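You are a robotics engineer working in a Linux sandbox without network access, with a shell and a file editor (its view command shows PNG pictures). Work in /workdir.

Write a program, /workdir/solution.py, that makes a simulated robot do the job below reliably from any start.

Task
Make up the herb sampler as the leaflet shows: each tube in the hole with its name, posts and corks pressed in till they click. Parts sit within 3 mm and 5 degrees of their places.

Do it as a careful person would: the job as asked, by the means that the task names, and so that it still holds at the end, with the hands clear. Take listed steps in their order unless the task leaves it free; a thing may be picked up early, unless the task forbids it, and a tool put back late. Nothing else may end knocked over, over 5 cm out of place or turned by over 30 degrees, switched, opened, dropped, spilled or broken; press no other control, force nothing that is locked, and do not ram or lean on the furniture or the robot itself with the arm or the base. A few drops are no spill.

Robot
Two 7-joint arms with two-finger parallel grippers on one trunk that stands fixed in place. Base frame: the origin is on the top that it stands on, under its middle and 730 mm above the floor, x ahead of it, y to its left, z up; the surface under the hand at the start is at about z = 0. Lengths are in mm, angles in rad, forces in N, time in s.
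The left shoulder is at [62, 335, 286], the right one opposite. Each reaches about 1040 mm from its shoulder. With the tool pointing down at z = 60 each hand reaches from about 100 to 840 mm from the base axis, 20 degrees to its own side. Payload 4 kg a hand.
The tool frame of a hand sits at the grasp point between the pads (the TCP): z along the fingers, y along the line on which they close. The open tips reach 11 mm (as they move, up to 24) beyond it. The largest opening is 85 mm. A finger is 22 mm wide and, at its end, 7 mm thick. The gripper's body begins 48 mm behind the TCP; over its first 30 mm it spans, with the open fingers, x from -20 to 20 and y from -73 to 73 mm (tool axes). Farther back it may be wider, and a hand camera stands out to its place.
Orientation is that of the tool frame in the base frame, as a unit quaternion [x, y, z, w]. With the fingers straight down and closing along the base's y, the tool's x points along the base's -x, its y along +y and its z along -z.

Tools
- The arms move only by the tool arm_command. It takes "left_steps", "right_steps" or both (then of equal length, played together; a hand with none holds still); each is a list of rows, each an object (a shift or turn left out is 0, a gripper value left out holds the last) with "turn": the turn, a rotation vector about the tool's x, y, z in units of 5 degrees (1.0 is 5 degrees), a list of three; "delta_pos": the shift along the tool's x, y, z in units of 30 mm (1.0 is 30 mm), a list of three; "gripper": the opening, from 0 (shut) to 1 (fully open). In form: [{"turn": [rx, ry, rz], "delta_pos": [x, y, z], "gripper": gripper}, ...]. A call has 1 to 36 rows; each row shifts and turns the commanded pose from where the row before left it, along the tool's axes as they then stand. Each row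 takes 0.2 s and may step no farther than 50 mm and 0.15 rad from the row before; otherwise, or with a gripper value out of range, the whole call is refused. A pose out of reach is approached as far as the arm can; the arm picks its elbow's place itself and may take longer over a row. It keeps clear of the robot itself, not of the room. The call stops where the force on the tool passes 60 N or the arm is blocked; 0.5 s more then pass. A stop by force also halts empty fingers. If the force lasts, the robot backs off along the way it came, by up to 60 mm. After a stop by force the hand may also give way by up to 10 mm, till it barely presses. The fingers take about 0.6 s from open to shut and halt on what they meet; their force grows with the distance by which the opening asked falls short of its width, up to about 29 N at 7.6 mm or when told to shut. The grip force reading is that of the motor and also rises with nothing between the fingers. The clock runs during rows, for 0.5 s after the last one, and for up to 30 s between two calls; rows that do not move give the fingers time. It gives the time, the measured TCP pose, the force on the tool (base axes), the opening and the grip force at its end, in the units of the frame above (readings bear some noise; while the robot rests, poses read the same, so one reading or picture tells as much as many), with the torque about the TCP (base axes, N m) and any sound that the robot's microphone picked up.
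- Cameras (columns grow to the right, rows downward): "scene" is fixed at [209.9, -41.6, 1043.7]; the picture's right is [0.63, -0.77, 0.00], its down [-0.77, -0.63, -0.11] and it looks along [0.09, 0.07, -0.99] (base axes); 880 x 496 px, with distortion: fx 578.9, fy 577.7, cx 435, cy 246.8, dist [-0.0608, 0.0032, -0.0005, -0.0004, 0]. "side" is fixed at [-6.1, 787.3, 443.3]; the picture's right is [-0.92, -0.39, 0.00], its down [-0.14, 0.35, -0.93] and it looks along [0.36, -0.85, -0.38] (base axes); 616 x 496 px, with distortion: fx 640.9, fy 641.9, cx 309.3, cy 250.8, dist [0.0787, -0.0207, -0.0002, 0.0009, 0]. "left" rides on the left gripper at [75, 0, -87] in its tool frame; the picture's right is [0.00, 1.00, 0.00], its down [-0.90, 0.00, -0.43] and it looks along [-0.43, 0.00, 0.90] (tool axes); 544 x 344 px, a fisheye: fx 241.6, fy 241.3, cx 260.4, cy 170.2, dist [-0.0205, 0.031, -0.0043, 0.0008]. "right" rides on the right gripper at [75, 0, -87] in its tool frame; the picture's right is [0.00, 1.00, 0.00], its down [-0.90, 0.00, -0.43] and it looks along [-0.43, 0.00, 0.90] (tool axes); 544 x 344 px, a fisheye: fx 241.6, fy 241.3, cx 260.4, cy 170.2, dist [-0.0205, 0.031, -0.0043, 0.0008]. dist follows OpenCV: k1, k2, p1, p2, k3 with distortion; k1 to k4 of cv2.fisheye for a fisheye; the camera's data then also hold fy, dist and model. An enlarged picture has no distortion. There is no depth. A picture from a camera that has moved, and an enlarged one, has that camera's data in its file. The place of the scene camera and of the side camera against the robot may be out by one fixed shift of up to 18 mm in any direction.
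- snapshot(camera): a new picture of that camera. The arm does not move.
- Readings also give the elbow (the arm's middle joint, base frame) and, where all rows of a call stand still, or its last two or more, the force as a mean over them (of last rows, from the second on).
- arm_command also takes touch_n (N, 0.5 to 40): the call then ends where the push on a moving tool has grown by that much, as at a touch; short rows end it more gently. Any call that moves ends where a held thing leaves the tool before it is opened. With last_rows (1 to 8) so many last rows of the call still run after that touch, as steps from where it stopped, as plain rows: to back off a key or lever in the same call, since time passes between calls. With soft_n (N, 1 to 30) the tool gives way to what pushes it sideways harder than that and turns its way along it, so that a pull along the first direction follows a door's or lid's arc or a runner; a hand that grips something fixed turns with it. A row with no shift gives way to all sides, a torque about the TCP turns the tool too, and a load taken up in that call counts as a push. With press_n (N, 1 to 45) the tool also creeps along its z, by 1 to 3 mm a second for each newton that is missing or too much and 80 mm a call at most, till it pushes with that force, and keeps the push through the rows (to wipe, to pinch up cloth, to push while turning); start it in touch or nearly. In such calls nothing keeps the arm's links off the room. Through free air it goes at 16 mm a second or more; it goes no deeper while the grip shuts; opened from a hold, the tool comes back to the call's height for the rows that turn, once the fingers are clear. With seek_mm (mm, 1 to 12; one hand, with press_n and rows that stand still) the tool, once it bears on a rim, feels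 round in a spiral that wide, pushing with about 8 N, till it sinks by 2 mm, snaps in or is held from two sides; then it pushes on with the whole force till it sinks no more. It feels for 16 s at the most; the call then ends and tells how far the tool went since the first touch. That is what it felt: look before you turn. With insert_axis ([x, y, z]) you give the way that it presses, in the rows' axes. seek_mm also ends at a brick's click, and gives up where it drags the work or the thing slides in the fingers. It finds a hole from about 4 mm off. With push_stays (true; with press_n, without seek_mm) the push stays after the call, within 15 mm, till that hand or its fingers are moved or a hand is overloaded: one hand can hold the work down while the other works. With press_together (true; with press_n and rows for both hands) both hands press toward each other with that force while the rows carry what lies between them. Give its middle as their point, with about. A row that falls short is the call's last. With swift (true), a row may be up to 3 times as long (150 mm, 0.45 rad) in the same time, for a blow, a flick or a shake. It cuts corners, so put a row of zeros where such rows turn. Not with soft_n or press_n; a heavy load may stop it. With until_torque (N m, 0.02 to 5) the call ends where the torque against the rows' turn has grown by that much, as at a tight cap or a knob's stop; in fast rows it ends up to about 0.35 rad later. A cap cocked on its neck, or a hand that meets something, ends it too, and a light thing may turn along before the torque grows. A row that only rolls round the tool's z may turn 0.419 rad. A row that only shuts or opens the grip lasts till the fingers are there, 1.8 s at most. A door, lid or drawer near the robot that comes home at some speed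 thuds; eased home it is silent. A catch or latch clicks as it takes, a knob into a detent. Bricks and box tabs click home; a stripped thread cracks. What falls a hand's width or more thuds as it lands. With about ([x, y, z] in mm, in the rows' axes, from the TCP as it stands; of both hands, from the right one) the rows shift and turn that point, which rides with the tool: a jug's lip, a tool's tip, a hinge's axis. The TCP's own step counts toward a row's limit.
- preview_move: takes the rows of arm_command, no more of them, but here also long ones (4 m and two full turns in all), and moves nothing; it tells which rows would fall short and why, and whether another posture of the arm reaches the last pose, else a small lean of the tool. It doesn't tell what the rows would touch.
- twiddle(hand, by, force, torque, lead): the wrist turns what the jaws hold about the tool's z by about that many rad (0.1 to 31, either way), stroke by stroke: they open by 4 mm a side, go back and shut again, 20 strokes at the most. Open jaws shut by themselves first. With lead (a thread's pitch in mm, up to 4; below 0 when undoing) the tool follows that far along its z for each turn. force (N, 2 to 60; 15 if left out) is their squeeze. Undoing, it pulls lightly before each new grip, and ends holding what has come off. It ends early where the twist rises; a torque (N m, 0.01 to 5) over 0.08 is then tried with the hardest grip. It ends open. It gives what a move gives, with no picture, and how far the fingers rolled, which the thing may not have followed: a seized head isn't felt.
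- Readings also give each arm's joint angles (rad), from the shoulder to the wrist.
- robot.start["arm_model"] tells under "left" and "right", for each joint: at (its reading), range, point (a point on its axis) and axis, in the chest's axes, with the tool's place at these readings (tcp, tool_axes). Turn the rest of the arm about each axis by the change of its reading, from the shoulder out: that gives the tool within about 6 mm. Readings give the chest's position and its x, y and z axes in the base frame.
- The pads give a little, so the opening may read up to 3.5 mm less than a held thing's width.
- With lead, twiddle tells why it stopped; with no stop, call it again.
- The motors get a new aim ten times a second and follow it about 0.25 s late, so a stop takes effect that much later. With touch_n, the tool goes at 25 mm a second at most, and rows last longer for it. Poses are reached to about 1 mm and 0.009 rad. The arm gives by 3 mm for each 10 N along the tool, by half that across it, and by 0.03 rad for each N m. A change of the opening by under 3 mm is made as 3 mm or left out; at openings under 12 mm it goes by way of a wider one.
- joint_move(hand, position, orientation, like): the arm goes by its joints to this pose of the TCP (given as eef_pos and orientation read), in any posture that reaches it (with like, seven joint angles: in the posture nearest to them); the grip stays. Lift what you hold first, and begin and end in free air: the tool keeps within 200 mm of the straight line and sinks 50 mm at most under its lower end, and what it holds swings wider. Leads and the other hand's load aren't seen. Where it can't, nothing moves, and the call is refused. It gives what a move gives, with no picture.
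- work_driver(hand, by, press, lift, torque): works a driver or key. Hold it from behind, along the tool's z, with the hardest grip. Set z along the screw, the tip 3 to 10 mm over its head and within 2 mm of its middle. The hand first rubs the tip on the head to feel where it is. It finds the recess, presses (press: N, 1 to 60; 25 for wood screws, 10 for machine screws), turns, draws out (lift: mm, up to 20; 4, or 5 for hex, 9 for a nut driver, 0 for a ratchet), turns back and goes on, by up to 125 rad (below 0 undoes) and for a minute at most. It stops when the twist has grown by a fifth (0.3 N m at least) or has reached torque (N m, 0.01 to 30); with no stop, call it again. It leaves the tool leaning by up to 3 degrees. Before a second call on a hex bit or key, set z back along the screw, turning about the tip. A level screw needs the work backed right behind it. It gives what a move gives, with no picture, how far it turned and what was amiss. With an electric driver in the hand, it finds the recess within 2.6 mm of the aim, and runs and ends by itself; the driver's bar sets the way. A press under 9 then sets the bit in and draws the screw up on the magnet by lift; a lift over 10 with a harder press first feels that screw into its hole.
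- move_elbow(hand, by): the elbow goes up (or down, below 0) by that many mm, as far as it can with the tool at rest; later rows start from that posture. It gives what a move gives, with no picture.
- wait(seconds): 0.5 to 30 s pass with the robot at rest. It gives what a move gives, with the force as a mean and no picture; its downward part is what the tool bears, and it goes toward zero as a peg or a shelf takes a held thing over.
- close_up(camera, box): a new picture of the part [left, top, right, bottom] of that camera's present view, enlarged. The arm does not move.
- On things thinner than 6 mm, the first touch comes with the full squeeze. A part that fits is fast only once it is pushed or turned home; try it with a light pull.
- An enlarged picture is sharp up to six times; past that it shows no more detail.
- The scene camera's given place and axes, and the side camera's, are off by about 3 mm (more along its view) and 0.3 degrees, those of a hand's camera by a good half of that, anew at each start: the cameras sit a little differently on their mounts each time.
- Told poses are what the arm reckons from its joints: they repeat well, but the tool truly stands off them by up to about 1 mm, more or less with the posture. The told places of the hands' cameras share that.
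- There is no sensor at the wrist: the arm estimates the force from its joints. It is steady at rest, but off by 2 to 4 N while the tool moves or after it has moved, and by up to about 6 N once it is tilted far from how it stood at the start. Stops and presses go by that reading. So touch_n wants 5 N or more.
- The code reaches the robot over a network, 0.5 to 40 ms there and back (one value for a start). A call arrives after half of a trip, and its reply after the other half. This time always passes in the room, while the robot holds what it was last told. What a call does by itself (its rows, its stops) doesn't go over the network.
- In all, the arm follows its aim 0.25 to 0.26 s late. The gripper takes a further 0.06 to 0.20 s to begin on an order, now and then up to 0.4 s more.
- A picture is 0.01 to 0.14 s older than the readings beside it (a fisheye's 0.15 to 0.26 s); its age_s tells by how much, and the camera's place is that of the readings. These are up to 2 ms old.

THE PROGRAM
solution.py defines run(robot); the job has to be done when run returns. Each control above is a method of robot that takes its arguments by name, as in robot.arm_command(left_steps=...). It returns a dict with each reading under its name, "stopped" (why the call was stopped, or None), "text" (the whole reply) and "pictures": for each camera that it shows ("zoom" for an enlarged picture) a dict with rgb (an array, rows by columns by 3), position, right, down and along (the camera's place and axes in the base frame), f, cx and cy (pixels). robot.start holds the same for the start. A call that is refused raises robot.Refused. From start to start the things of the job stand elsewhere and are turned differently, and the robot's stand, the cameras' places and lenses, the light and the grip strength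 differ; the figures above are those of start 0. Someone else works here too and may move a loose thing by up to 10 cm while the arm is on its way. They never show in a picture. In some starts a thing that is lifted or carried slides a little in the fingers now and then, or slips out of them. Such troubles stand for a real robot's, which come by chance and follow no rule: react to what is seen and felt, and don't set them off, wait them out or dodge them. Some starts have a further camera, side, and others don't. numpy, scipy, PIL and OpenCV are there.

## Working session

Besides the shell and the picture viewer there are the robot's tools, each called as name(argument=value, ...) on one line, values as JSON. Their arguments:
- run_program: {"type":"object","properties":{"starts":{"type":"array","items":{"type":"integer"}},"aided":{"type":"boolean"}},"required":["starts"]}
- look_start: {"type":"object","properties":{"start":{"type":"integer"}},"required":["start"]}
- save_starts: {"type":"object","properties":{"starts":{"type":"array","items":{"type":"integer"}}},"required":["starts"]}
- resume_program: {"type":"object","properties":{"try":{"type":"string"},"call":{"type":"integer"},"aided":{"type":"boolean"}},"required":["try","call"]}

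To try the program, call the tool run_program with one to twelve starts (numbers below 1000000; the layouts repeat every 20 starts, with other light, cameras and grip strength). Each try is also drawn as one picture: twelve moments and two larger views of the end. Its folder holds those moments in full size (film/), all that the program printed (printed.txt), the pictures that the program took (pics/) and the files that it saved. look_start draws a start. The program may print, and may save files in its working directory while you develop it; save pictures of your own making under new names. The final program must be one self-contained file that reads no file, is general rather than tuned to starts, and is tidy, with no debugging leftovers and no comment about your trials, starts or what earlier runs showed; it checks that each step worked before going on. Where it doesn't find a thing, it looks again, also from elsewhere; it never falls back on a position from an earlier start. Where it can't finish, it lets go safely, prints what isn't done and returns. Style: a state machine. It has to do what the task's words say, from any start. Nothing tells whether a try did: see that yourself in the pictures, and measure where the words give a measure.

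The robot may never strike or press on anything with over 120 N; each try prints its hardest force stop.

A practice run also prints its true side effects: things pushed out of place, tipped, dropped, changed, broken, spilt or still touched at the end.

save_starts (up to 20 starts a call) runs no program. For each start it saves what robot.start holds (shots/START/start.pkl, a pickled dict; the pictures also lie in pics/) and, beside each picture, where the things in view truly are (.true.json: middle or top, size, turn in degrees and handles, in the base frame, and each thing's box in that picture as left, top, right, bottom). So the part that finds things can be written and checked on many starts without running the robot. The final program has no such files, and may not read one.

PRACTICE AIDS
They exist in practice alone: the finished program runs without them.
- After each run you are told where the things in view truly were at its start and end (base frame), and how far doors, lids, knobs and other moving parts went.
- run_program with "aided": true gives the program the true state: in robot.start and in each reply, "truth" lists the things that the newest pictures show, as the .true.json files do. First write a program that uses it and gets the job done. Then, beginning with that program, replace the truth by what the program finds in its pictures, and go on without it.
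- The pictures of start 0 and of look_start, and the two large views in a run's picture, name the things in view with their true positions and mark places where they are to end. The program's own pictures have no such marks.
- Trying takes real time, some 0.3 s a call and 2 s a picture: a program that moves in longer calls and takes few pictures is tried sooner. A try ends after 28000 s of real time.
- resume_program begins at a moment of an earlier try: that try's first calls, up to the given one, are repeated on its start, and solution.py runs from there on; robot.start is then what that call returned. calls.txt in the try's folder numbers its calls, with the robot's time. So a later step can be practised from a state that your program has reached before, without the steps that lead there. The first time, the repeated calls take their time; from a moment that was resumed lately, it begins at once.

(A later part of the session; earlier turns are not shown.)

```bash
cd /workdir && ls && wc -l src/* && cat dev/build.sh && cat src/a_geometry.py src/b_vision.py
```

```text
__pycache__
dev
mont.py
pics
runs
shots
solution.py
src
start0
tab.py
  272 src/a_geometry.py
  240 src/b_vision.py
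  449 src/c_arm.py
  166 src/d_survey.py
  166 src/e_plan.py
  492 src/f_job.py
 1785 total
#!/bin/bash
cd /workdir; if [ "$1" = final ]; then cat src/[a-z]_*.py > solution.py; else cat src/[a-z]_*.py dev/debug.py > solution.py; fi; python3 -m py_compile solution.py && (python3 -m pyflakes solution.py 2>/dev/null; wc -l solution.py)
"""Make up the herb sampler in the leaflet's order: posts, rail, tubes, corks.

The parts are found and measured by matching their outlines in enlarged pictures. A planner
picks the hand, the grasp and the way, and puts a part down to take it anew where one grasp
can't bring it into its place. The class Job at the end is the state machine.
Lengths are in mm; angles are in degrees unless they are joint angles or rotation vectors.
"""
import itertools
from dataclasses import dataclass, replace

import cv2
import numpy as np
from scipy.optimize import least_squares, linear_sum_assignment
from scipy.spatial.transform import Rotation

X, Y, UP = np.eye(3)


class Trouble(Exception):
    """A step did not work."""


# ---------------------------------------------------------------- geometry

def norm(v):
    return np.linalg.norm(v, axis=-1)


def unit(v):
    v = np.asarray(v, float)
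    return v / np.maximum(norm(v), 1e-9)[..., None]


def rotation(vector):
    return cv2.Rodrigues(np.asarray(vector, float))[0]


def rotation_vector(R):
    return Rotation.from_matrix(R).as_rotvec()


def heading(yaw):
    return np.array([np.cos(np.radians(yaw)), np.sin(np.radians(yaw)), 0.0])


def azimuth(v):
    return np.degrees(np.arctan2(v[1], v[0]))


def wrap(angle):
    return (angle + 180) % 360 - 180


def leaning(yaw, pitch=0.0):
    """Axes whose z leans from the vertical toward the heading yaw."""
    return rotation(np.radians(yaw) * UP) @ rotation([0, np.radians(pitch), 0])


class Pose:
    """A place p with axes R."""

    def __init__(self, p=(0, 0, 0), R=np.eye(3)):
        self.p, self.R = np.array(p, float), R

    def __matmul__(self, other):
        return Pose(self.world(other.p), self.R @ other.R)

    def world(self, points):
        return np.asarray(points) @ self.R.T + self.p

    def local(self, points):
        return (points - self.p) @ self.R

    def inverse(self):
        return Pose(-self.p @ self.R, self.R.T)

    def moved(self, shift, turn=(0, 0, 0)):
        """Shifted, and turned about its own place, in the outer axes."""
        return Pose(self.p + shift, rotation(turn) @ self.R)

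    def apart(self, other):
        return norm(self.p - other.p), np.degrees(norm(rotation_vector(self.R.T @ other.R)))

    @property
    def axis(self):
        return self.R[:, 2]


# ---------------------------------------------------------------- shapes

def circle(centre, radius, step):
    """Points and tangents of a level circle."""
    angle = np.linspace(0, 2 * np.pi, 2 * max(5, round(np.pi * radius / step)), endpoint=False)
    out = np.c_[np.cos(angle), np.sin(angle), 0 * angle]
    return np.asarray(centre) + radius * out, np.c_[-out[:, 1], out[:, 0], out[:, 2]]


def line(a, b, step):
    a, b = np.asarray(a, float), np.asarray(b, float)
    count = max(1, round(norm(b - a) / step))
    return a + np.outer((np.arange(count) + 0.5) / count, b - a), np.tile(unit(b - a), (count, 1))


def edge_rows(points, tangents, weight):
    """Outline samples as rows of place, tangent and weight."""
    return np.c_[points, tangents, np.broadcast_to(weight, len(points))]


class Turned:
    """A solid of revolution: its profile of (radius, height) from bottom to top, and circles
    (radius, height) that show on its top."""

    def __init__(self, name, profile, marks=()):
        self.name, self.profile, self.marks = name, np.array(profile, float), marks
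        self.radius, self.top = self.profile.max(0)
        self.size = np.hypot(self.radius, self.top)
        self.sides = np.diff(self.profile, axis=0)
        self.normals = unit(self.sides[:, ::-1] * [1, -1])
        heights = np.linspace(-1, 1, 2 + int(self.top / 4)) * (self.top - 5)
        self.balls = np.c_[np.outer(heights, UP), self.radius_at(heights)]

    def height(self, pitch):
        """How high its middle is when it rests with its axis leaning by pitch."""
        return (self.profile @ [abs(np.sin(np.radians(pitch))), -np.cos(np.radians(pitch))]).max()

    def radius_at(self, z):
        return np.interp(z, self.profile[:, 1], self.profile[:, 0], left=-1, right=-1)

    def distance(self, points):
        r, z = np.hypot(points[..., 0], points[..., 1]), points[..., 2]
        offset = np.stack([r, z], -1)[..., None, :] - self.profile[:-1]
        share = np.clip((offset * self.sides).sum(-1) / (self.sides ** 2).sum(-1), 0, 1)
        gap = norm(offset - share[..., None] * self.sides).min(-1)
        return np.where(r < self.radius_at(z), -gap, gap)

    def flanks(self, eye, low, high, step):
        """The two lines along which the eye grazes the side between two profile points."""
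        nr, nz = unit([high[1] - low[1], low[0] - high[0]])
        cosine = (nr * low[0] + nz * (low[1] - eye[2])) / (nr * norm(eye[:2]) + 1e-9)
        for sign in (-1, 1) if abs(cosine) < 1 else ():
            out = heading(azimuth(eye) + sign * np.degrees(np.arccos(cosine)))
            yield line(low[0] * out + low[1] * UP, high[0] * out + high[1] * UP, step)

    def outline(self, eye, step):
        rows = [edge_rows(*circle(z * UP, r, step), 0.7) for r, z in self.marks]
        for k, (r, z) in enumerate(self.profile[1:-1]):
            points, tangents = circle(z * UP, r, step)
            sight = unit(eye - points)
            sight = np.c_[(sight[:, :2] * points[:, :2]).sum(1) / r, sight[:, 2]]
            below, above = (sight @ self.normals[k:k + 2].T > 0).T
            crease = 0.5 * (1 - self.normals[k] @ self.normals[k + 1])
            rows.append(edge_rows(points, tangents, (below ^ above) + crease * (below & above)))
        for low, high in zip(self.profile, self.profile[1:]):
            if high[1] - low[1] > 2:
                rows += [edge_rows(*flank, 1) for flank in self.flanks(eye, low, high, step)]
        rows = np.vstack(rows)
        rows = rows[rows[:, 6] > 0]
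        rays = rows[:, :3] + np.geomspace(0.7, 2 * self.size, 14)[:, None, None] * unit(
            eye - rows[:, :3])
        inside = np.hypot(rays[..., 0], rays[..., 1]) < self.radius_at(rays[..., 2]) - 0.1
        return rows[~inside.any(0)]


class Tube(Turned):
    """A glass tube; what shows best is its coloured band and the herbs in it."""
    BAND, BAND_RADIUS, HERBS, HERB_RADIUS = (17.0, 37.0), 12.7, 37.3, 10.8

    def __init__(self):
        super().__init__('tube', [(0, -57.5), (12.5, -57.5), (12.5, 57.5), (0, 57.5)])

    def outline(self, eye, step):
        r, band, rows = self.radius, self.BAND_RADIUS, []
        for radius, z, weight, all_round in (
                (band, self.BAND[0], 1, False), (band, self.BAND[1], 1, False),
                (self.HERB_RADIUS, self.HERBS, 1, eye[2] > self.HERBS),
                (r, self.top, 0.4, True), (r, -self.top, 0.3, False)):
            points, tangents = circle(z * UP, radius, step)
            front = ((eye - points)[:, :2] * points[:, :2]).sum(1) > 0
            rows.append(edge_rows(points, tangents, weight)[front | all_round])
        levels = (-self.top, *self.BAND, self.top)
        for low, high, radius, weight in zip(levels, levels[1:], (r, band, r), (0.4, 1, 0.4)):
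            rows += [edge_rows(*flank, weight)
                     for flank in self.flanks(eye, (radius, low), (radius, high), step)]
        return np.vstack(rows)

    def colour_spots(self, eye):
        """Places on the band that face the eye."""
        return np.array([self.radius * heading(azimuth(eye) + turn) + z * UP
                         for turn in range(-50, 51, 10)
                         for z in np.linspace(self.BAND[0] + 3, self.BAND[1] - 3, 5)])


class Plate:
    """A flat box, with circles (x, y, height over the top, radius) that show on it."""

    def __init__(self, name, size, marks=(), corner=0.0):
        self.name, self.half, self.marks, self.corner = name, np.array(size) / 2, marks, corner
        self.radius, self.top, self.size = self.half[1], self.half[2], norm(self.half)
        ball = max(self.top, self.radius / 5)
        spread = [np.linspace(ball - h, h - ball, 1 + int(h / ball)) for h in self.half[:2]]
        self.balls = np.array([(x, y, 0, ball) for x, y in itertools.product(*spread)])

    def height(self, pitch):
        return self.top

    def distance(self, points):
        out = np.abs(points) - self.half
        return norm(np.maximum(out, 0)) + np.minimum(out.max(-1), 0)

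    def outline(self, eye, step):
        top = np.copysign(self.top, eye[2]) * UP
        rows = [edge_rows(*circle(top + place, r, min(step, r / 2)), 1) for *place, r in self.marks]
        for k, sign in itertools.product((0, 1), (-1, 1)):
            middle = sign * self.half[k] * np.eye(3)[k]
            reach = (self.half[1 - k] - self.corner) * np.eye(3)[1 - k]
            points, tangents = line(middle - reach, middle + reach, 1.5 * step)
            shows = sign * eye[k] - self.half[k] > 0.1 * abs(eye[2])
            rows.append(edge_rows(points + top, tangents, 0.5 if shows else 1))
            if shows:
                rows.append(edge_rows(points - top, tangents, 0.5))
        return np.vstack(rows)


TUBE_HOLES = (-84, -42, 0, 42, 84)
POST_HOLES = (-118, 118)
LABEL_ROW = -24
CUP_PLACES = ((200, 0), (260, 0), (200, 70), (260, 70), (320, 70))
RING_PLACES = ((-200, -70), (-260, -70))
BOARD = Plate('board', (720, 240, 10), [(*place, 28, 19.5) for place in CUP_PLACES] +
              [(*place, 10, r) for place in RING_PLACES for r in (5.75, 11.5)])
BASE = Plate('base', (270, 64, 22),
             [(x, 0, 0, 13.3) for x in TUBE_HOLES] + [(x, 0, 0, 5.2) for x in POST_HOLES], 4)
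RAIL = Plate('rail', (270, 42, 12),
             [(x, 0, 0, 13.3) for x in TUBE_HOLES] + [(x, 0, 0, 5.7) for x in POST_HOLES], 4)
LEAFLET = Plate('leaflet', (420, 300, 2))
POST = Turned('post', [(0, -35), (3.8, -35), (5, -33.8), (5, -24), (9, -24), (9, 24), (5, 24),
                       (5, 33.8), (3.8, 35), (0, 35)])
CORK = Turned('cork', [(0, -13), (8.2, -13), (10, -11), (10, -0.5), (13.94, -0.5), (13.94, 11),
                       (12.5, 13), (0, 13)])
TUBE = Tube()
CUP = Turned('cup', [(0, -14), (19.5, -14), (19.5, 14), (0, 14)], [(13.5, 14)])
RING = Turned('ring', [(0, -5), (11.5, -5), (11.5, 5), (0, 5)], [(5.75, 5)])
BOARD_TOP = 2 * BOARD.top

# The parts in the leaflet's order, with their middles (x, z) in the axes of the base.
SEATS = {POST: [(x, 35.0) for x in POST_HOLES], RAIL: [(0, 65.0)],
         TUBE: [(x, 57.0) for x in TUBE_HOLES], CORK: [(x, 115.5) for x in TUBE_HOLES]}


@dataclass(eq=False)
class Thing:
    shape: object
    pose: Pose
    score: float = 0.0          # how well its outline matched when last seen
    hues: object = None         # of a tube: how far its colour is from that of each label
    herb: int = None            # of a tube: the number of the label that it belongs to
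    top_known: bool = True      # of a post: whether its axis is known to point to its top
    seat: int = None            # the number of the place in the rack where it is
    done: bool = False

    def at(self, pose):
        return replace(self, pose=pose)

    def distance(self, points):
        return self.shape.distance(self.pose.local(points))

    def balls(self):
        return np.c_[self.pose.world(self.shape.balls[:, :3]), self.shape.balls[:, 3]]

    def outline(self, eye, step):
        rows = self.shape.outline(self.pose.local(eye), step)
        return self.pose.world(rows[:, :3]), rows[:, 3:6] @ self.pose.R.T, rows[:, 6]


# ---------------------------------------------------------------- seeing

COLOUR_AXES = np.array([[0.3, 0.5, 0.2], [0.8, -0.8, 0.0], [0.3, 0.3, -0.6]], np.float32)
LINEAR_LIGHT = (np.arange(256, dtype=np.float32) / 255) ** np.float32(2.2)
FAINT_EDGE = 0.11
NO_BALLS = np.zeros((0, 4))


def sample(image, pixels):
    pixels = pixels.astype(np.float32)
    return cv2.remap(image, pixels[..., 0], pixels[..., 1], cv2.INTER_LINEAR)


def edge_tensor(rgb, blur):
    """The products xx, xy, yy of the colour gradient, and what they come to at a faint edge."""
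    image = cv2.GaussianBlur(cv2.transform(cv2.LUT(rgb, LINEAR_LIGHT), COLOUR_AXES), (0, 0), blur)
    gx, gy = (cv2.Sobel(image, cv2.CV_32F, *order, scale=2.5 * blur / 8)
              for order in ((1, 0), (0, 1)))
    faint = FAINT_EDGE * (image[..., 0] + 0.012)
    return np.dstack([(gx * gx).sum(2), (gx * gy).sum(2), (gy * gy).sum(2), faint * faint])


def edge_across(tensor, nx, ny):
    """The contrast across a direction, and from 0 to 1 how surely an edge runs square to it."""
    xx, xy, yy, faint = np.moveaxis(tensor, -1, 0)
    across = np.maximum(nx * nx * xx + 2 * nx * ny * xy + ny * ny * yy, 0)
    share = across / (xx + yy + 1e-12)
    return np.sqrt(across), across / (across + faint + 1e-12) * share * share * share


class View:
    """A picture and its camera. fix corrects the camera's told pose; blockers are balls
    (x, y, z, radius) that hide what lies behind them."""

    def __init__(self, picture, fix=Pose(), blockers=NO_BALLS):
        self.picture, self.blockers = picture, blockers
        self.rgb = np.ascontiguousarray(picture['rgb'], np.uint8)
        axes = np.array([picture[name] for name in ('right', 'down', 'along')], float).T
        self.pose = fix @ Pose(picture['position'], axes)
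        self.size = np.array(self.rgb.shape[1::-1])
        self.tensor = None

    def project(self, points):
        data = self.picture
        x, y, z = np.moveaxis(self.pose.local(points), -1, 0)
        if data.get('model') == 'fisheye':
            off_axis = np.hypot(x, y) + 1e-9
            angle = np.arctan2(off_axis, z)
            gain = angle * np.polyval(np.r_[data['dist'][::-1], 1], angle ** 2) / off_axis
        else:
            gain = 1 / np.maximum(z, 1)
            if data.get('dist') is not None:
                gain = gain * np.polyval([*data['dist'][1::-1], 1], (x * x + y * y) * gain ** 2)
        return np.stack([x * gain * data['f'] + data['cx'],
                         y * gain * data.get('fy', data['f']) + data['cy']], -1)

    def pixel(self, point):
        """How many mm a pixel spans at a point."""
        return norm(point - self.pose.p) / self.picture['f']

    def covers(self, points, border=3):
        pixels = self.project(points)
        return ((pixels > border) & (pixels < self.size - 1 - border)).all(-1)

    def shows(self, points, blockers=NO_BALLS):
        balls = np.vstack([self.blockers, blockers])
        rays, centres = points - self.pose.p, balls[:, :3] - self.pose.p
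        along = unit(rays) @ centres.T
        depth = balls[:, 3] ** 2 - (centres ** 2).sum(1) + along ** 2
        hidden = (depth > 0) & (along > 0) & (along < norm(rays)[:, None])
        return self.covers(points) & ~hidden.any(1)

    def colours(self, points):
        return sample(self.rgb, self.project(points)[None])[0].astype(float)

    def edges_near(self, points, tangents, reach):
        """For each outline point its normal in the picture, and the offsets (in pixels) and
        strengths of the edges that cross that normal."""
        if self.tensor is None:
            self.tensor = edge_tensor(self.rgb, 1.1)
        pixels = self.project(points)
        normals = unit(self.project(points + 0.1 * tangents) - pixels)[:, ::-1] * [1, -1]
        offsets = np.arange(-np.ceil(reach) - 2, np.ceil(reach) + 3)
        strip = sample(self.tensor, pixels[:, None] + offsets[:, None] * normals[:, None])
        contrast, sure = edge_across(strip, normals[:, :1], normals[:, 1:])
        before, here, after = contrast[:, :-2], contrast[:, 1:-1], contrast[:, 2:]
        peak = (here > before) & (here >= after)
        shift = 0.5 * (after - before) / np.maximum(2 * here - before - after, 1e-12)
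        return normals, offsets[1:-1] + peak * shift, peak * sure[:, 1:-1]


def enlarged(robot, camera, lens, points, margin):
    """A close-up of the part of a camera's present view, lens, that holds the points."""
    points = np.reshape(points, (-1, 3))
    pixels = np.clip(lens.project(points), 0, lens.size)
    border = max(margin / lens.pixel(points.mean(0)), 4)
    low = np.maximum(pixels.min(0) - border, 0)
    high = np.minimum(pixels.max(0) + border, lens.size)
    return robot.close_up(camera=camera, box=[int(v) for v in (*low, *high)])['pictures']['zoom']


def search(view, templates, low, high, cell, least, count):
    """Slide things that stand at x = y = 0 over an area of the table and return the best hits."""
    eye, level = view.pose.p, np.mean([t.pose.p[2] for t in templates])
    outlines = [t.outline(eye - [*(low + high) / 2, 0], 4 * cell)[0] for t in templates]
    relief = max(np.abs(points[:, 2] - level).max() for points in outlines)
    slant = 1.2 * norm(np.maximum(abs(low - eye[:2]), abs(high - eye[:2]))) / (eye[2] - level)
    rim = int((max(norm(o[:, :2]).max() for o in outlines) + 2 * relief * slant) / cell) + 4
    cells = np.ceil((high - low) / cell).astype(int)
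    maps = edge_maps(view, low - rim * cell, cells + 2 * rim, cell, level)
    window = max(20, int(2 * (eye[2] - level) / relief))
    best, which = np.zeros(cells, np.float32), np.zeros(cells, int)
    for xs, ys in itertools.product(*(np.array_split(np.arange(n), -(-n // window))
                                      for n in cells)):
        anchor = np.r_[low + cell * np.array([xs.mean(), ys.mean()]), 0]
        area = np.s_[xs[0]:xs[-1] + 1, ys[0]:ys[-1] + 1]
        for number, template in enumerate(templates):
            spots, bins, weights = flat_outline(template, eye - anchor, level, 3 * cell)
            corners = np.clip(np.round(spots / cell).astype(int), -rim, rim) + rim + [xs[0], ys[0]]
            total = np.zeros((len(xs), len(ys)), np.float32)
            for (i, j), k, weight in zip(corners, bins, weights / weights.sum()):
                cv2.scaleAdd(maps[k, i:i + len(xs), j:j + len(ys)], weight, total, total)
            which[area][total > best[area]] = number
            best[area] = np.maximum(best[area], total)
    peaks = np.argwhere((best >= cv2.dilate(best, np.ones((9, 9)))) & (best > least))
    hits = []
    for i, j in sorted(peaks, key=lambda peak: -best[tuple(peak)])[:count]:
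        template = templates[which[i, j]]
        hits.append(template.at(template.pose.moved(np.r_[low + cell * np.array([i, j]), 0])))
    return hits


def edge_maps(view, low, cells, cell, level):
    """The picture laid onto a level plane: how sure an edge is in each of eight directions."""
    fine = int(np.clip(round(cell / view.pixel(np.r_[low + cells * cell / 2, level])), 2, 4))
    xs, ys = (start + cell * ((np.arange(n * fine) + 0.5) / fine - 0.5)
              for start, n in zip(low, cells))
    plane = np.stack(np.meshgrid(xs, ys, [level], indexing='ij'), -1)[:, :, 0]
    tensor = edge_tensor(sample(view.rgb, view.project(plane)), 1.0)
    tensor *= cv2.erode(view.covers(plane).astype(np.uint8), np.ones((7, 7)))[..., None]
    maps = []
    for angle in np.arange(8, dtype=np.float32) * np.float32(np.pi / 8):
        sure = cv2.dilate(edge_across(tensor, np.cos(angle), -np.sin(angle))[1], np.ones((3, 3)))
        maps.append(cv2.GaussianBlur(cv2.resize(sure, None, fx=1 / fine, fy=1 / fine,
                                                interpolation=cv2.INTER_AREA), (0, 0), 0.6))
    return np.array(maps)


def flat_outline(thing, eye, level, step):
    """A thing's outline as the eye throws it onto a level plane, with each piece's direction."""
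    points, tangents, weights = thing.outline(eye, step)
    spots, ahead = ((eye + (p - eye) * (eye[2] - level) / (eye[2] - p[:, 2:]))[:, :2]
                    for p in (points, points + 0.1 * tangents))
    bins = np.round(np.arctan2(*(ahead - spots).T[::-1]) / (np.pi / 8)).astype(int) % 8
    return spots, bins, weights


def freedoms(shifts=(), turns=()):
    """The ways in which a thing may be off, as rows of shift and turn of the likely size."""
    return np.array([np.r_[v, 0, 0, 0] for v in shifts] +
                    [np.r_[0, 0, 0, np.radians(v)] for v in turns])


def fit(views, thing, ways, reach, blockers=NO_BALLS):
    """Move a thing along the given ways, by about reach at most, till its outline lies on the
    pictures' edges. Returns it with the share of its outline that matched as its score."""
    finest = max(0.12, 0.8 * min(view.pixel(thing.pose.p) for view in views))
    step = np.clip(thing.shape.size / 40, 0.8, 3.0)
    amounts, fitted = np.zeros(len(ways)), thing
    widths = np.geomspace(max(reach / 5, 2 * finest), finest, 4)
    for width in widths:
        wide = width == widths[0]
        parts = [edge_evidence(view, fitted, ways, step, 1.3 * reach if wide else 4 * width, width,
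                               blockers) for view in views]
        parts = [part for part in parts if part]
        if not parts:
            return replace(thing, score=0.0)
        change = best_guess(parts, len(ways)) if wide else np.zeros(len(ways))
        for _ in range(5):
            matrix, pull = np.eye(len(ways)), -amounts
            for slopes, offsets, strengths, weights in parts:
                near = strengths * np.exp(-0.5 * (offsets - (slopes @ change)[:, None]) ** 2)
                share = near * (0.3 * weights / (near.sum(1) + 0.1))[:, None]
                matrix = matrix + slopes.T @ (slopes * share.sum(1)[:, None])
                pull = pull + slopes.T @ (share * offsets).sum(1)
            change = np.linalg.solve(matrix, pull)
        amounts = amounts + change
        fitted = thing.at(thing.pose.moved(*np.split(amounts @ ways, 2)))
    matched = sum(weights @ (strengths * np.exp(-(offsets - (slopes @ change)[:, None]) ** 2 / 8))
                  .max(1) for slopes, offsets, strengths, weights in parts)
    fitted.score = matched / (sum(part[3].sum() for part in parts) + 8)
    return fitted


def edge_evidence(view, thing, ways, step, reach, width, blockers):
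    """How each outline point moves with each way, and the edges near it, in units of width."""
    points, tangents, weights = thing.outline(view.pose.p, step)
    seen = view.shows(points, blockers)
    if seen.sum() < 12:
        return None
    points, pixel = points[seen], view.pixel(thing.pose.p)
    normals, offsets, strengths = view.edges_near(points, tangents[seen], reach / pixel)
    motions = ways[:, None, :3] + np.cross(ways[:, None, 3:], points - thing.pose.p)
    slopes = ((view.project(points + 0.01 * motions) - view.project(points)) * normals).sum(2) * 100
    scale = min(pixel / width, 1.25)
    return slopes.T * scale, offsets * scale, strengths, weights[seen]


def best_guess(parts, size):
    """Of many guesses at how far a thing is off, the one that puts most outline on edges."""
    guesses = np.random.default_rng(0).normal(size=(1500, size)) * np.linspace(0, 1.3, 1500)[:, None]
    merit = -0.002 * (guesses ** 2).sum(1) * sum(part[3].sum() for part in parts)
    for slopes, offsets, strengths, weights in parts:
        span = int(2 * np.abs(offsets).max()) + 4
        grid = np.arange(-span, span + 1) / 2
        table = (strengths[:, None] * np.exp(-0.5 * (offsets[:, None] - grid[:, None]) ** 2)).max(2)
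        index = np.clip(np.round(2 * guesses @ slopes.T).astype(int) + span, 0, 2 * span)
        merit += table[np.arange(len(table)), index] @ weights
    return guesses[np.argmax(merit)]


def mount_error(tools, sightings):
    """How a hand camera sits off its told place, in the tool's axes, from where the base seemed
    to be at several tool poses."""
    ends = np.outer(POST_HOLES, (1, 0, 0)) + BASE.top * UP
    first = Pose([*sightings[0].p[:2], BOARD_TOP + BASE.top],
                 leaning(azimuth(sightings[0].R[:, 0])))

    def error(x):
        return Pose(x[:3], rotation(x[3:6]))

    def misfit(x):
        base = first.moved([x[6], x[7], 0], x[8] * UP).world(ends)
        gaps = [(tool @ error(x) @ tool.inverse() @ seen).world(ends) - base
                for tool, seen in zip(tools, sightings)]
        return np.r_[np.ravel(gaps) / 0.25, x[:3] / 4, x[3:6] / 0.004]

    return error(least_squares(misfit, np.zeros(9)).x)
```

```bash
cd /workdir && cat src/c_arm.py
```

```text
# ---------------------------------------------------------------- arms

FULL_OPENING = 85.0
ROW_SHIFT, ROW_TURN, MOST_ROWS = 45.0, 0.14, 36
SWIVELS = np.radians([0, -20, 20, -40, 40])
HIGH_UP, LINK_RADIUS = 330.0, 80.0


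class Dropped(Trouble):
    """The held part has left the fingers."""

    def __init__(self, thing):
        super().__init__(f'a {thing.shape.name} slipped out of the fingers')
        self.thing = thing


def tool_axes(yaw, tilt=0.0):
    """The tool with its camera toward the heading yaw + 180 and its wrist leaning toward yaw."""
    return leaning(yaw, tilt) @ np.diag([-1.0, 1.0, -1.0])


def tool_angles(R):
    yaw = azimuth(R[:, 1]) - 90
    return yaw, np.degrees(np.arctan2(-R[:, 2] @ heading(yaw), -R[2, 2]))


def fingertip(opening):
    """How far the fingertips reach beyond the TCP."""
    return np.sqrt(57.15 ** 2 - (opening / 2 - 5.9) ** 2) - 32.85


def hand_balls(opening):
    """Fingers, body, camera and wrist as balls (x, y, z, radius) in the tool's axes."""
    y, tip = opening / 2, fingertip(opening)
    side = [(x, y + 3.5, tip - back, 3.5) for x in (-8.5, 0, 8.5) for back in (2.5, 9, 16, 23, 30)]
    for sign in (-1, 1):
        side += [(11 * sign, y + 8, tip - 45, 9), (5 * sign, y + 23, tip - 52, 11),
                 (11 * sign, y / 2 + 10, tip / 2 - 61, 9)]
    side += [(0, y / 2 + 42, tip / 2 - 64, 15), (0, 55, -80, 17), (0, 20, -72, 24),
             (48, 24, -175, 33)]
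    middle = [(81, 0, -100, 27), (55, 0, -125, 20)] + [(0, 0, -z, 48) for z in range(112, 320, 33)]
    return np.vstack([side, np.array(side) * [1, -1, 1, 1], middle])


def carried(balls, places, axes):
    """The balls for each of many tool poses."""
    centres = places[:, None] + balls[:, :3] @ axes.transpose(0, 2, 1)
    return np.dstack([centres, np.tile(balls[:, 3], (len(places), 1))])


def stacked(poses):
    return np.array([pose.p for pose in poses]), np.array([pose.R for pose in poses])


def plumb_line(start, end):
    """The poses after one pose on the way up or down to another."""
    count = int(np.ceil((norm(end.p - start.p) - 1) / 40))
    return [Pose(p, end.R) for p in np.linspace(start.p, end.p, count + 1)[1:]]


class Chain:
    """The joints of one arm."""
    UPPER, FORE, WRIST = 420.8, 314.4, 309.5

    def __init__(self, model, chest):
        self.model, self.chest, self.limits = model, chest, np.array(model['range'])
        points, axes, tool = self.forward(np.zeros(7))
        self.signs = np.sign(axes[:, 1:].sum(1))
        self.shoulder = np.r_[points[0, :2], points[1, 2]]
        self.stretched = tool.R

    def forward(self, joints):
        """A point on each joint's axis, these axes, and the tool's pose."""
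        model, moved, points, axes = self.model, Pose(self.chest), [], []
        for angle, point, axis in zip(joints - model['at'], model['point'], model['axis']):
            points.append(moved.world(point))
            axes.append(moved.R @ axis)
            moved = moved @ Pose(point, rotation(angle * unit(axis))) @ Pose(-np.array(point))
        tool = moved @ Pose(model['tcp'], np.array(model['tool_axes']).T)
        return np.array(points), np.array(axes), tool

    def elbows_along(self, joints, poses):
        """Where the elbow goes while the joints follow tool poses with the least motion."""
        points, axes, tool = self.forward(joints)
        elbows = []
        for pose in poses:
            slopes = np.c_[np.cross(axes, tool.p - points), axes].T
            gap = np.r_[pose.p - tool.p, rotation_vector(pose.R @ tool.R.T)]
            joints = joints + np.linalg.pinv(slopes) @ gap
            points, axes, tool = self.forward(joints)
            elbows.append(points[3])
        return np.array(elbows)

    def postures(self, places, axes):
        """Joint angles and elbows for each tool pose and each of several elbow places."""
        wrists = (places - self.WRIST * axes[:, :, 2])[:, None]
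        span, chord = norm(wrists - self.shoulder)[..., None], unit(wrists - self.shoulder)
        side = unit(np.cross(UP, chord))
        out = np.cos(SWIVELS)[:, None] * np.cross(chord, side) + np.sin(SWIVELS)[:, None] * side
        along = np.clip((span ** 2 + self.UPPER ** 2 - self.FORE ** 2) / (2 * span * self.UPPER),
                        -1, 1)
        upper = along * chord + np.sqrt(1 - along ** 2) * out
        elbows = self.shoulder + self.UPPER * upper
        fore, hinge = unit(wrists - elbows), np.cross(out, chord)
        first, second = (np.stack([np.cross(hinge, z), hinge, z], -1) for z in (upper, fore))
        hand = second.swapaxes(-1, -2) @ (axes @ self.stretched.T)[:, None]
        bend = np.arccos(np.clip((upper * fore).sum(-1, keepdims=True), -1, 1))
        shoulder = self.euler(first, (upper * chord)[..., :2].sum(-1))
        return np.concatenate([shoulder, bend, self.euler(hand, 1)], -1) * self.signs, elbows

    @staticmethod
    def euler(M, sense):
        """Turns about z, y and z again that make up M, the middle one of the given sense."""
        sign = np.where(sense < 0, -1, 1)
        return np.stack([np.arctan2(sign * M[..., 1, 2], sign * M[..., 0, 2]),
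                         sign * np.arccos(np.clip(M[..., 2, 2], -1, 1)),
                         np.arctan2(sign * M[..., 2, 1], -sign * M[..., 2, 0])], -1)

    def best_postures(self, places, axes):
        """For each pose one posture, its elbow, and its room to the joints' ends and dead points."""
        joints, elbows = self.postures(places, axes)
        room = np.minimum(joints - self.limits[:, 0], self.limits[:, 1] - joints).min(-1)
        room = np.minimum(room, np.minimum(abs(joints[..., 3]) - 0.4, abs(joints[..., 5]) - 0.2))
        best = np.arange(len(places)), np.argmax(np.minimum(room, 0.3) - 0.2 * abs(SWIVELS), 1)
        return joints[best], elbows[best], room[best]

    def link_balls(self, elbows, wrists):
        share = np.linspace(0, 1, 5)[:, None, None]
        centres = np.vstack([elbows + 0.6 * share[1:] * (self.shoulder - elbows),
                             elbows + share * (wrists - elbows)]).swapaxes(0, 1)
        return np.dstack([centres, np.full(centres.shape[:2], LINK_RADIUS)])


class Room:
    """Where everything is, and what the arms have to keep clear of."""
    FAR_WALL, RIGHT_WALL = 410.0, 680.0     # from the board's middle
    MAST = np.array([(0, 0, z, 52.0) for z in range(50, 800, 90)])

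    def __init__(self):
        self.things, self.arms, self.board, self.base = [], [], None, None
        self.clicked = False

    def all(self, shape):
        return [thing for thing in self.things if thing.shape is shape]

    def rack(self):
        return [self.base] + [thing for thing in self.things if thing.seat is not None]

    def move_rack(self, pose):
        change = pose @ self.base.pose.inverse()
        for thing in self.rack():
            thing.pose = change @ thing.pose

    def seat(self, shape, number):
        """Where a part is to end."""
        x, z = SEATS[shape][number]
        return self.base.pose @ Pose([x, 0, z])

    def free_seats(self, shape, but=None):
        taken = {thing.seat for thing in self.all(shape) if thing is not but}
        numbers = [number for number in range(len(SEATS[shape])) if number not in taken]
        if shape is CORK:
            return [tube.seat for tube in self.all(TUBE) if tube.done and tube.seat in numbers]
        return numbers

    def inside(self, point):
        """How far a point lies within the board's edges, seen from above."""
        return float((BOARD.half - abs(self.board.pose.local(point)))[:2].min())

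    def clearance(self, balls, skip=()):
        """The least gap between each set of balls and the loose things, 40 mm at most."""
        centres, radii = balls[..., :3], balls[..., 3]
        gaps = np.full(radii.shape, 40.0)
        for thing in self.things:
            if thing not in skip:
                near = norm(centres - thing.pose.p) - radii < thing.shape.size + 40
                gaps[near] = np.minimum(gaps[near], thing.distance(centres[near]) - radii[near])
        return gaps.min(-1)

    def fixed_clearance(self, balls, arm):
        """The same for the table, the board, the walls, the mast and the other arm."""
        centres = balls[..., :3]
        gaps = centres[..., 2]
        if self.board:
            x, y, _ = np.moveaxis(self.board.pose.local(centres), -1, 0)
            gaps = np.min([gaps, self.board.distance(centres), x + self.RIGHT_WALL,
                           y + self.FAR_WALL], axis=0)
        for ball in np.vstack([self.MAST] + [a.bulk for a in self.arms if a is not arm]):
            gaps = np.minimum(gaps, norm(centres - ball[:3]) - ball[3])
        return (gaps - balls[..., 3]).min(-1)


class Arm:
    """One arm with its gripper and camera."""

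    def __init__(self, robot, name, room):
        self.robot, self.name, self.room = robot, name, room
        self.chain = Chain(robot.start['arm_model'][name], robot.start['chest position'])
        self.load = None        # the held part, its pose in the tool's axes
        self.load_width = 0.0
        self.shunned = []       # tool poses that did not work
        self.read(robot.start)
        self.stay()
        self.lens = robot.start['pictures'][name]
        self.lens_pose = self.pose
        self.mount_error = Pose()
        self.rest = np.array([380, np.copysign(460, self.chain.shoulder[1]), 300])

    def read(self, reply):
        def value(key):
            return np.array(reply[f'{self.name}_{key}'], float)
        self.pose = Pose(value('eef_pos'), Rotation.from_quat(value('orientation')).as_matrix())
        self.joints, self.elbow = value('joint angles'), value('elbow')
        self.opening = float(value('gripper_width'))
        self.room.clicked |= any(text.startswith('heard') and ('snap' in text or 'click' in text)
                                 for text in reply.get('text', '').splitlines())

    def balls(self, pose=None):
        return carried(hand_balls(self.opening), *stacked([pose or self.pose]))[0]

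    def stay(self):
        """Note the room that the arm takes up while the other one works."""
        spine = self.pose.world([(0, 0, -z) for z in (30, 130, 220, Chain.WRIST)])
        self.bulk = np.vstack([np.c_[spine, [95, 115, 80, 70]],
                               self.chain.link_balls(self.elbow[None], spine[-1:])[0]])

    # -- moving

    def command(self, rows, **options):
        reply = self.robot.arm_command(**{f'{self.name}_steps': rows}, **options)
        self.read(reply)
        stopped = reply['stopped'] or ''
        if self.load and ('left the tool' in stopped or self.opening < self.load_width - 5):
            lost, self.load = self.load, None
            raise Dropped(lost.at(self.pose @ lost.pose))
        return stopped

    def rows(self, poses, step=ROW_SHIFT):
        rows, here = [], self.pose
        for goal in poses:
            turn, shift = rotation_vector(here.R.T @ goal.R), goal.p - here.p
            count = max(1, int(np.ceil(max(norm(shift) / step, norm(turn) / ROW_TURN))))
            for k in range(count):
                axes = here.R @ rotation(turn * k / count)
                rows.append({'delta_pos': (shift @ axes / count / 30).tolist(),
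                             'turn': (np.degrees(turn) / count / 5).tolist()})
            here = goal
        return rows

    def move(self, *poses, opening=None):
        """Straight from pose to pose, through free air."""
        rows = self.rows(poses)
        if opening is not None:
            rows[0]['gripper'] = opening / FULL_OPENING
        for first in range(0, len(rows), MOST_ROWS):
            stopped = self.command(rows[first:first + MOST_ROWS])
            if stopped:
                raise Trouble(f'the {self.name} arm stopped: {stopped}')
        if self.pose.apart(poses[-1])[0] > 3:
            self.command(self.rows(poses[-1:])[:MOST_ROWS])

    def rise(self, height):
        self.move(self.pose.moved(height * UP))

    def feel(self, goal, force, step):
        """Slowly toward a pose; tells whether the tool met something on the way."""
        step = max(step, norm(goal.p - self.pose.p) / (MOST_ROWS - 1))
        return bool(self.command(self.rows([goal], step), touch_n=force))

    def push(self, goal, force):
        """Down to a pose and on against what is there, till the push has grown to a force.
        Returns how far above the pose the tool ends."""
        self.feel(goal.moved(-(3 + 0.45 * force) * UP), force, 1.4)
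        return self.pose.p[2] - goal.p[2]

    def grip(self, opening):
        self.command([{'gripper': opening / FULL_OPENING}])

    def swing(self, goal):
        """To a pose by the joints, into the posture that the plans count on."""
        joints, _ = self.chain.postures(*stacked([goal]))
        for posture in joints[0]:
            try:
                self.read(self.robot.joint_move(
                    hand=self.name, position=goal.p.tolist(), like=posture.tolist(),
                    orientation=Rotation.from_matrix(goal.R).as_quat().tolist()))
                return True
            except self.robot.Refused:
                continue
        return False

    def twisted(self):
        """Whether the joints are far from the posture that the plans count on."""
        joints, _ = self.chain.postures(*stacked([self.pose]))
        return abs(joints[0] - self.joints).max(1).min() > 1.5

    def follow(self, path, opening=None):
        """Along closely spaced poses. Left to itself the elbow drifts toward the wall or the
        mast, so the arm stops to raise it again. Tells whether it got to the end."""
        while path:
            places, axes = stacked([self.pose] + path)
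            tops = self.chain.postures(places, axes)[1][:, 0]
            if norm(tops[0] - self.elbow) > 50:
                self.read(self.robot.move_elbow(hand=self.name, by=tops[0, 2] - self.elbow[2] + 40))
            elbows = self.chain.elbows_along(self.joints, path)
            count = max(1, np.argmax(np.r_[norm(elbows - tops[1:]) > 100, True]))
            balls = np.c_[elbows[:count], [LINK_RADIUS - 8] * count]
            if self.room.fixed_clearance(balls, self) < 0:
                return False
            self.move(*path[:count], opening=opening)
            path = path[count:]
        return True

    def travel(self, goal, opening=None):
        """To a pose over whatever is in the way."""
        for across in itertools.islice(self.paths(goal, max(opening or 0, self.opening)), 3):
            if self.can_follow(across + [goal]):
                if (self.follow(plumb_line(self.pose, across[0])) and
                        self.follow(across[1:], opening)):
                    self.follow(plumb_line(across[-1], goal))
                break
        if not self.is_at(goal) and self.detour(goal):
            self.follow(plumb_line(self.pose, goal), opening)
        if not self.is_at(goal):
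            self.shunned.append(goal)
            raise Trouble(f'the {self.name} arm did not get to {goal.p.round()}')

    def park(self):
        """Out of the way of the other arm and of the scene camera."""
        if self.twisted():
            self.detour(self.pick_yaw(self.rest))
        if norm(self.pose.p - self.rest) > 40:
            self.travel(self.pick_yaw(self.rest))
        self.stay()

    def is_at(self, goal):
        gap, angle = self.pose.apart(goal)
        return gap < 5 and angle < 3

    def can_follow(self, path):
        rows = self.rows(path)
        try:
            reply = self.robot.preview_move(**{f'{self.name}_steps': rows[:MOST_ROWS]})
        except self.robot.Refused:
            return False
        return 'would fall short' not in reply['text']

    def detour(self, goal):
        """High up, then by the joints to above the goal; tells whether it got there."""
        start, above = (Pose([*pose.p[:2], max(pose.p[2], HIGH_UP)], pose.R)
                        for pose in (self.pose, goal))
        self.move(start)
        if self.swing(above):
            return True
        self.move(Pose(start.p, tool_axes(tool_angles(start.R)[0])))
        upright = Pose(above.p, tool_axes(tool_angles(goal.R)[0]))
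        if self.swing(upright) or self.swing(self.pick_yaw(self.rest)) and self.swing(upright):
            self.move(above)
        return self.is_at(above)

    # -- planning

    def paths(self, goal, opening):
        """Clear level ways from above the hand to above a pose, the lowest first."""
        (yaw, tilt), (end_yaw, end_tilt) = tool_angles(self.pose.R), tool_angles(goal.R)
        short = wrap(end_yaw - yaw)
        lowest = max(self.pose.p[2], goal.p[2])
        for height, (turn, upright) in itertools.product(
                np.arange(lowest, max(lowest, HIGH_UP) + 1, 25),
                ((short, False), (short, True), (short - np.copysign(360, short), True))):
            first = np.r_[self.pose.p[:2], height, yaw, tilt]
            last = np.r_[goal.p[:2], height, yaw + turn, end_tilt]
            stops = [first] + [np.r_[end[:4], 0] for end in (first, last) if upright] + [last]
            steps = [first]
            for a, b in zip(stops, stops[1:]):
                count = 1 + int(max(norm(b[:3] - a[:3]) / 42, norm(b[3:] - a[3:]) / 7.5))
                steps += list(np.linspace(a, b, count + 1)[1:])
            across = [Pose(step[:3], tool_axes(*step[3:])) for step in steps]
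            if self.is_clear(across, goal, opening):
                yield across

    def is_clear(self, across, goal, opening):
        up, down = plumb_line(self.pose, across[0]), plumb_line(across[-1], goal)
        between = [Pose((a.p + b.p) / 2, a.R) for a, b in zip(across, across[1:])]
        places, axes = stacked(up + across + down)
        joints, elbows, room = self.chain.best_postures(places, axes)
        roll, lean = np.unwrap(np.r_[self.joints[6], joints[:, 6]]), joints[:, 1] * self.chain.signs[1]
        if (room[len(up):].min() < 0.03 or abs(roll[1 + len(up):]).max() > 3.0 or
                lean.min() < min(lean[len(up)], lean[-1], 0) - 0.25):
            return False
        hand = hand_balls(opening)
        balls = np.hstack([carried(hand, places, axes),
                           self.chain.link_balls(elbows, places - Chain.WRIST * axes[:, :, 2])])
        if min(self.room.clearance(balls).min(), self.room.fixed_clearance(balls, self).min()) < 0:
            return False
        balls = carried(np.vstack([hand, self.load.balls()]) if self.load else hand,
                        *stacked(across + between))
        return min(self.room.clearance(balls).min(),
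                   self.room.fixed_clearance(balls, self).min()) > 14

    def costs(self, poses, opening, skip=(), back=None, lowest=0):
        """How awkward each tool pose is, infinite where it can't be taken. The hand comes in
        along its fingers from a distance back, or else from above."""
        places, axes = stacked(poses)
        way_in = 40 * UP if back is None else -back * axes[:, :, 2]
        joints, elbows, room = self.chain.best_postures(places, axes)
        room = np.minimum(room, self.chain.best_postures(places + way_in, axes)[2])
        costs = np.full(len(poses), np.inf)
        ok = room > 0.1
        if ok.any():
            links = self.chain.link_balls(elbows, places - Chain.WRIST * axes[:, :, 2])
            balls = np.hstack([links[ok]] + [carried(hand_balls(opening), (places + s * way_in)[ok],
                                                     axes[ok]) for s in (0, 0.4, 1)])
            gap = self.room.clearance(balls, skip)
            free = (gap > 1.5) & (self.room.fixed_clearance(balls, self) > lowest)
            overhead = carried(hand_balls(opening), (places + way_in)[ok] * [1, 1, 0] + self.rest * UP,
                               axes[ok])
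            free &= self.room.fixed_clearance(overhead, self) > 20
            costs[ok] = np.where(free, 3 * np.maximum(1 - gap / 12, 0) ** 2, np.inf)
        for pose in self.shunned:
            costs += 6 * (norm(places - pose.p) < 120) * ((axes * pose.R).sum((1, 2)) > 2.6)
        backward = np.maximum(0.25 - joints[:, 1] * self.chain.signs[1], 0)
        return costs + 6 * np.maximum(0.5 - room, 0) ** 2 + 2 * backward

    def effort(self, poses):
        """How far the joints have to go to each pose."""
        return norm(self.chain.best_postures(*stacked(poses))[0] - self.joints)

    def pick_yaw(self, place):
        """The handiest upright tool pose at a place."""
        poses = [Pose(place, tool_axes(yaw)) for yaw in range(0, 360, 15)]
        return poses[np.argmin(self.costs(poses, self.opening) + 0.2 * self.effort(poses))]

    # -- looking

    def look(self, things=(), margin=10.0):
        """An enlarged picture of things and of margin mm around them, or else the whole view."""
        self.read(self.robot.wait(seconds=0.5))
        lens = View(self.lens, self.pose @ self.lens_pose.inverse())
        if len(things):
            points = np.vstack([thing.outline(lens.pose.p, 5)[0] for thing in things])
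            picture = enlarged(self.robot, self.name, lens, points, margin)
        else:
            picture = self.robot.snapshot(camera=self.name)['pictures'][self.name]
        balls = self.balls()
        return View(picture, self.pose @ self.mount_error @ self.pose.inverse(),
                    balls[norm(balls[:, :3] - lens.pose.p) > 45])
```

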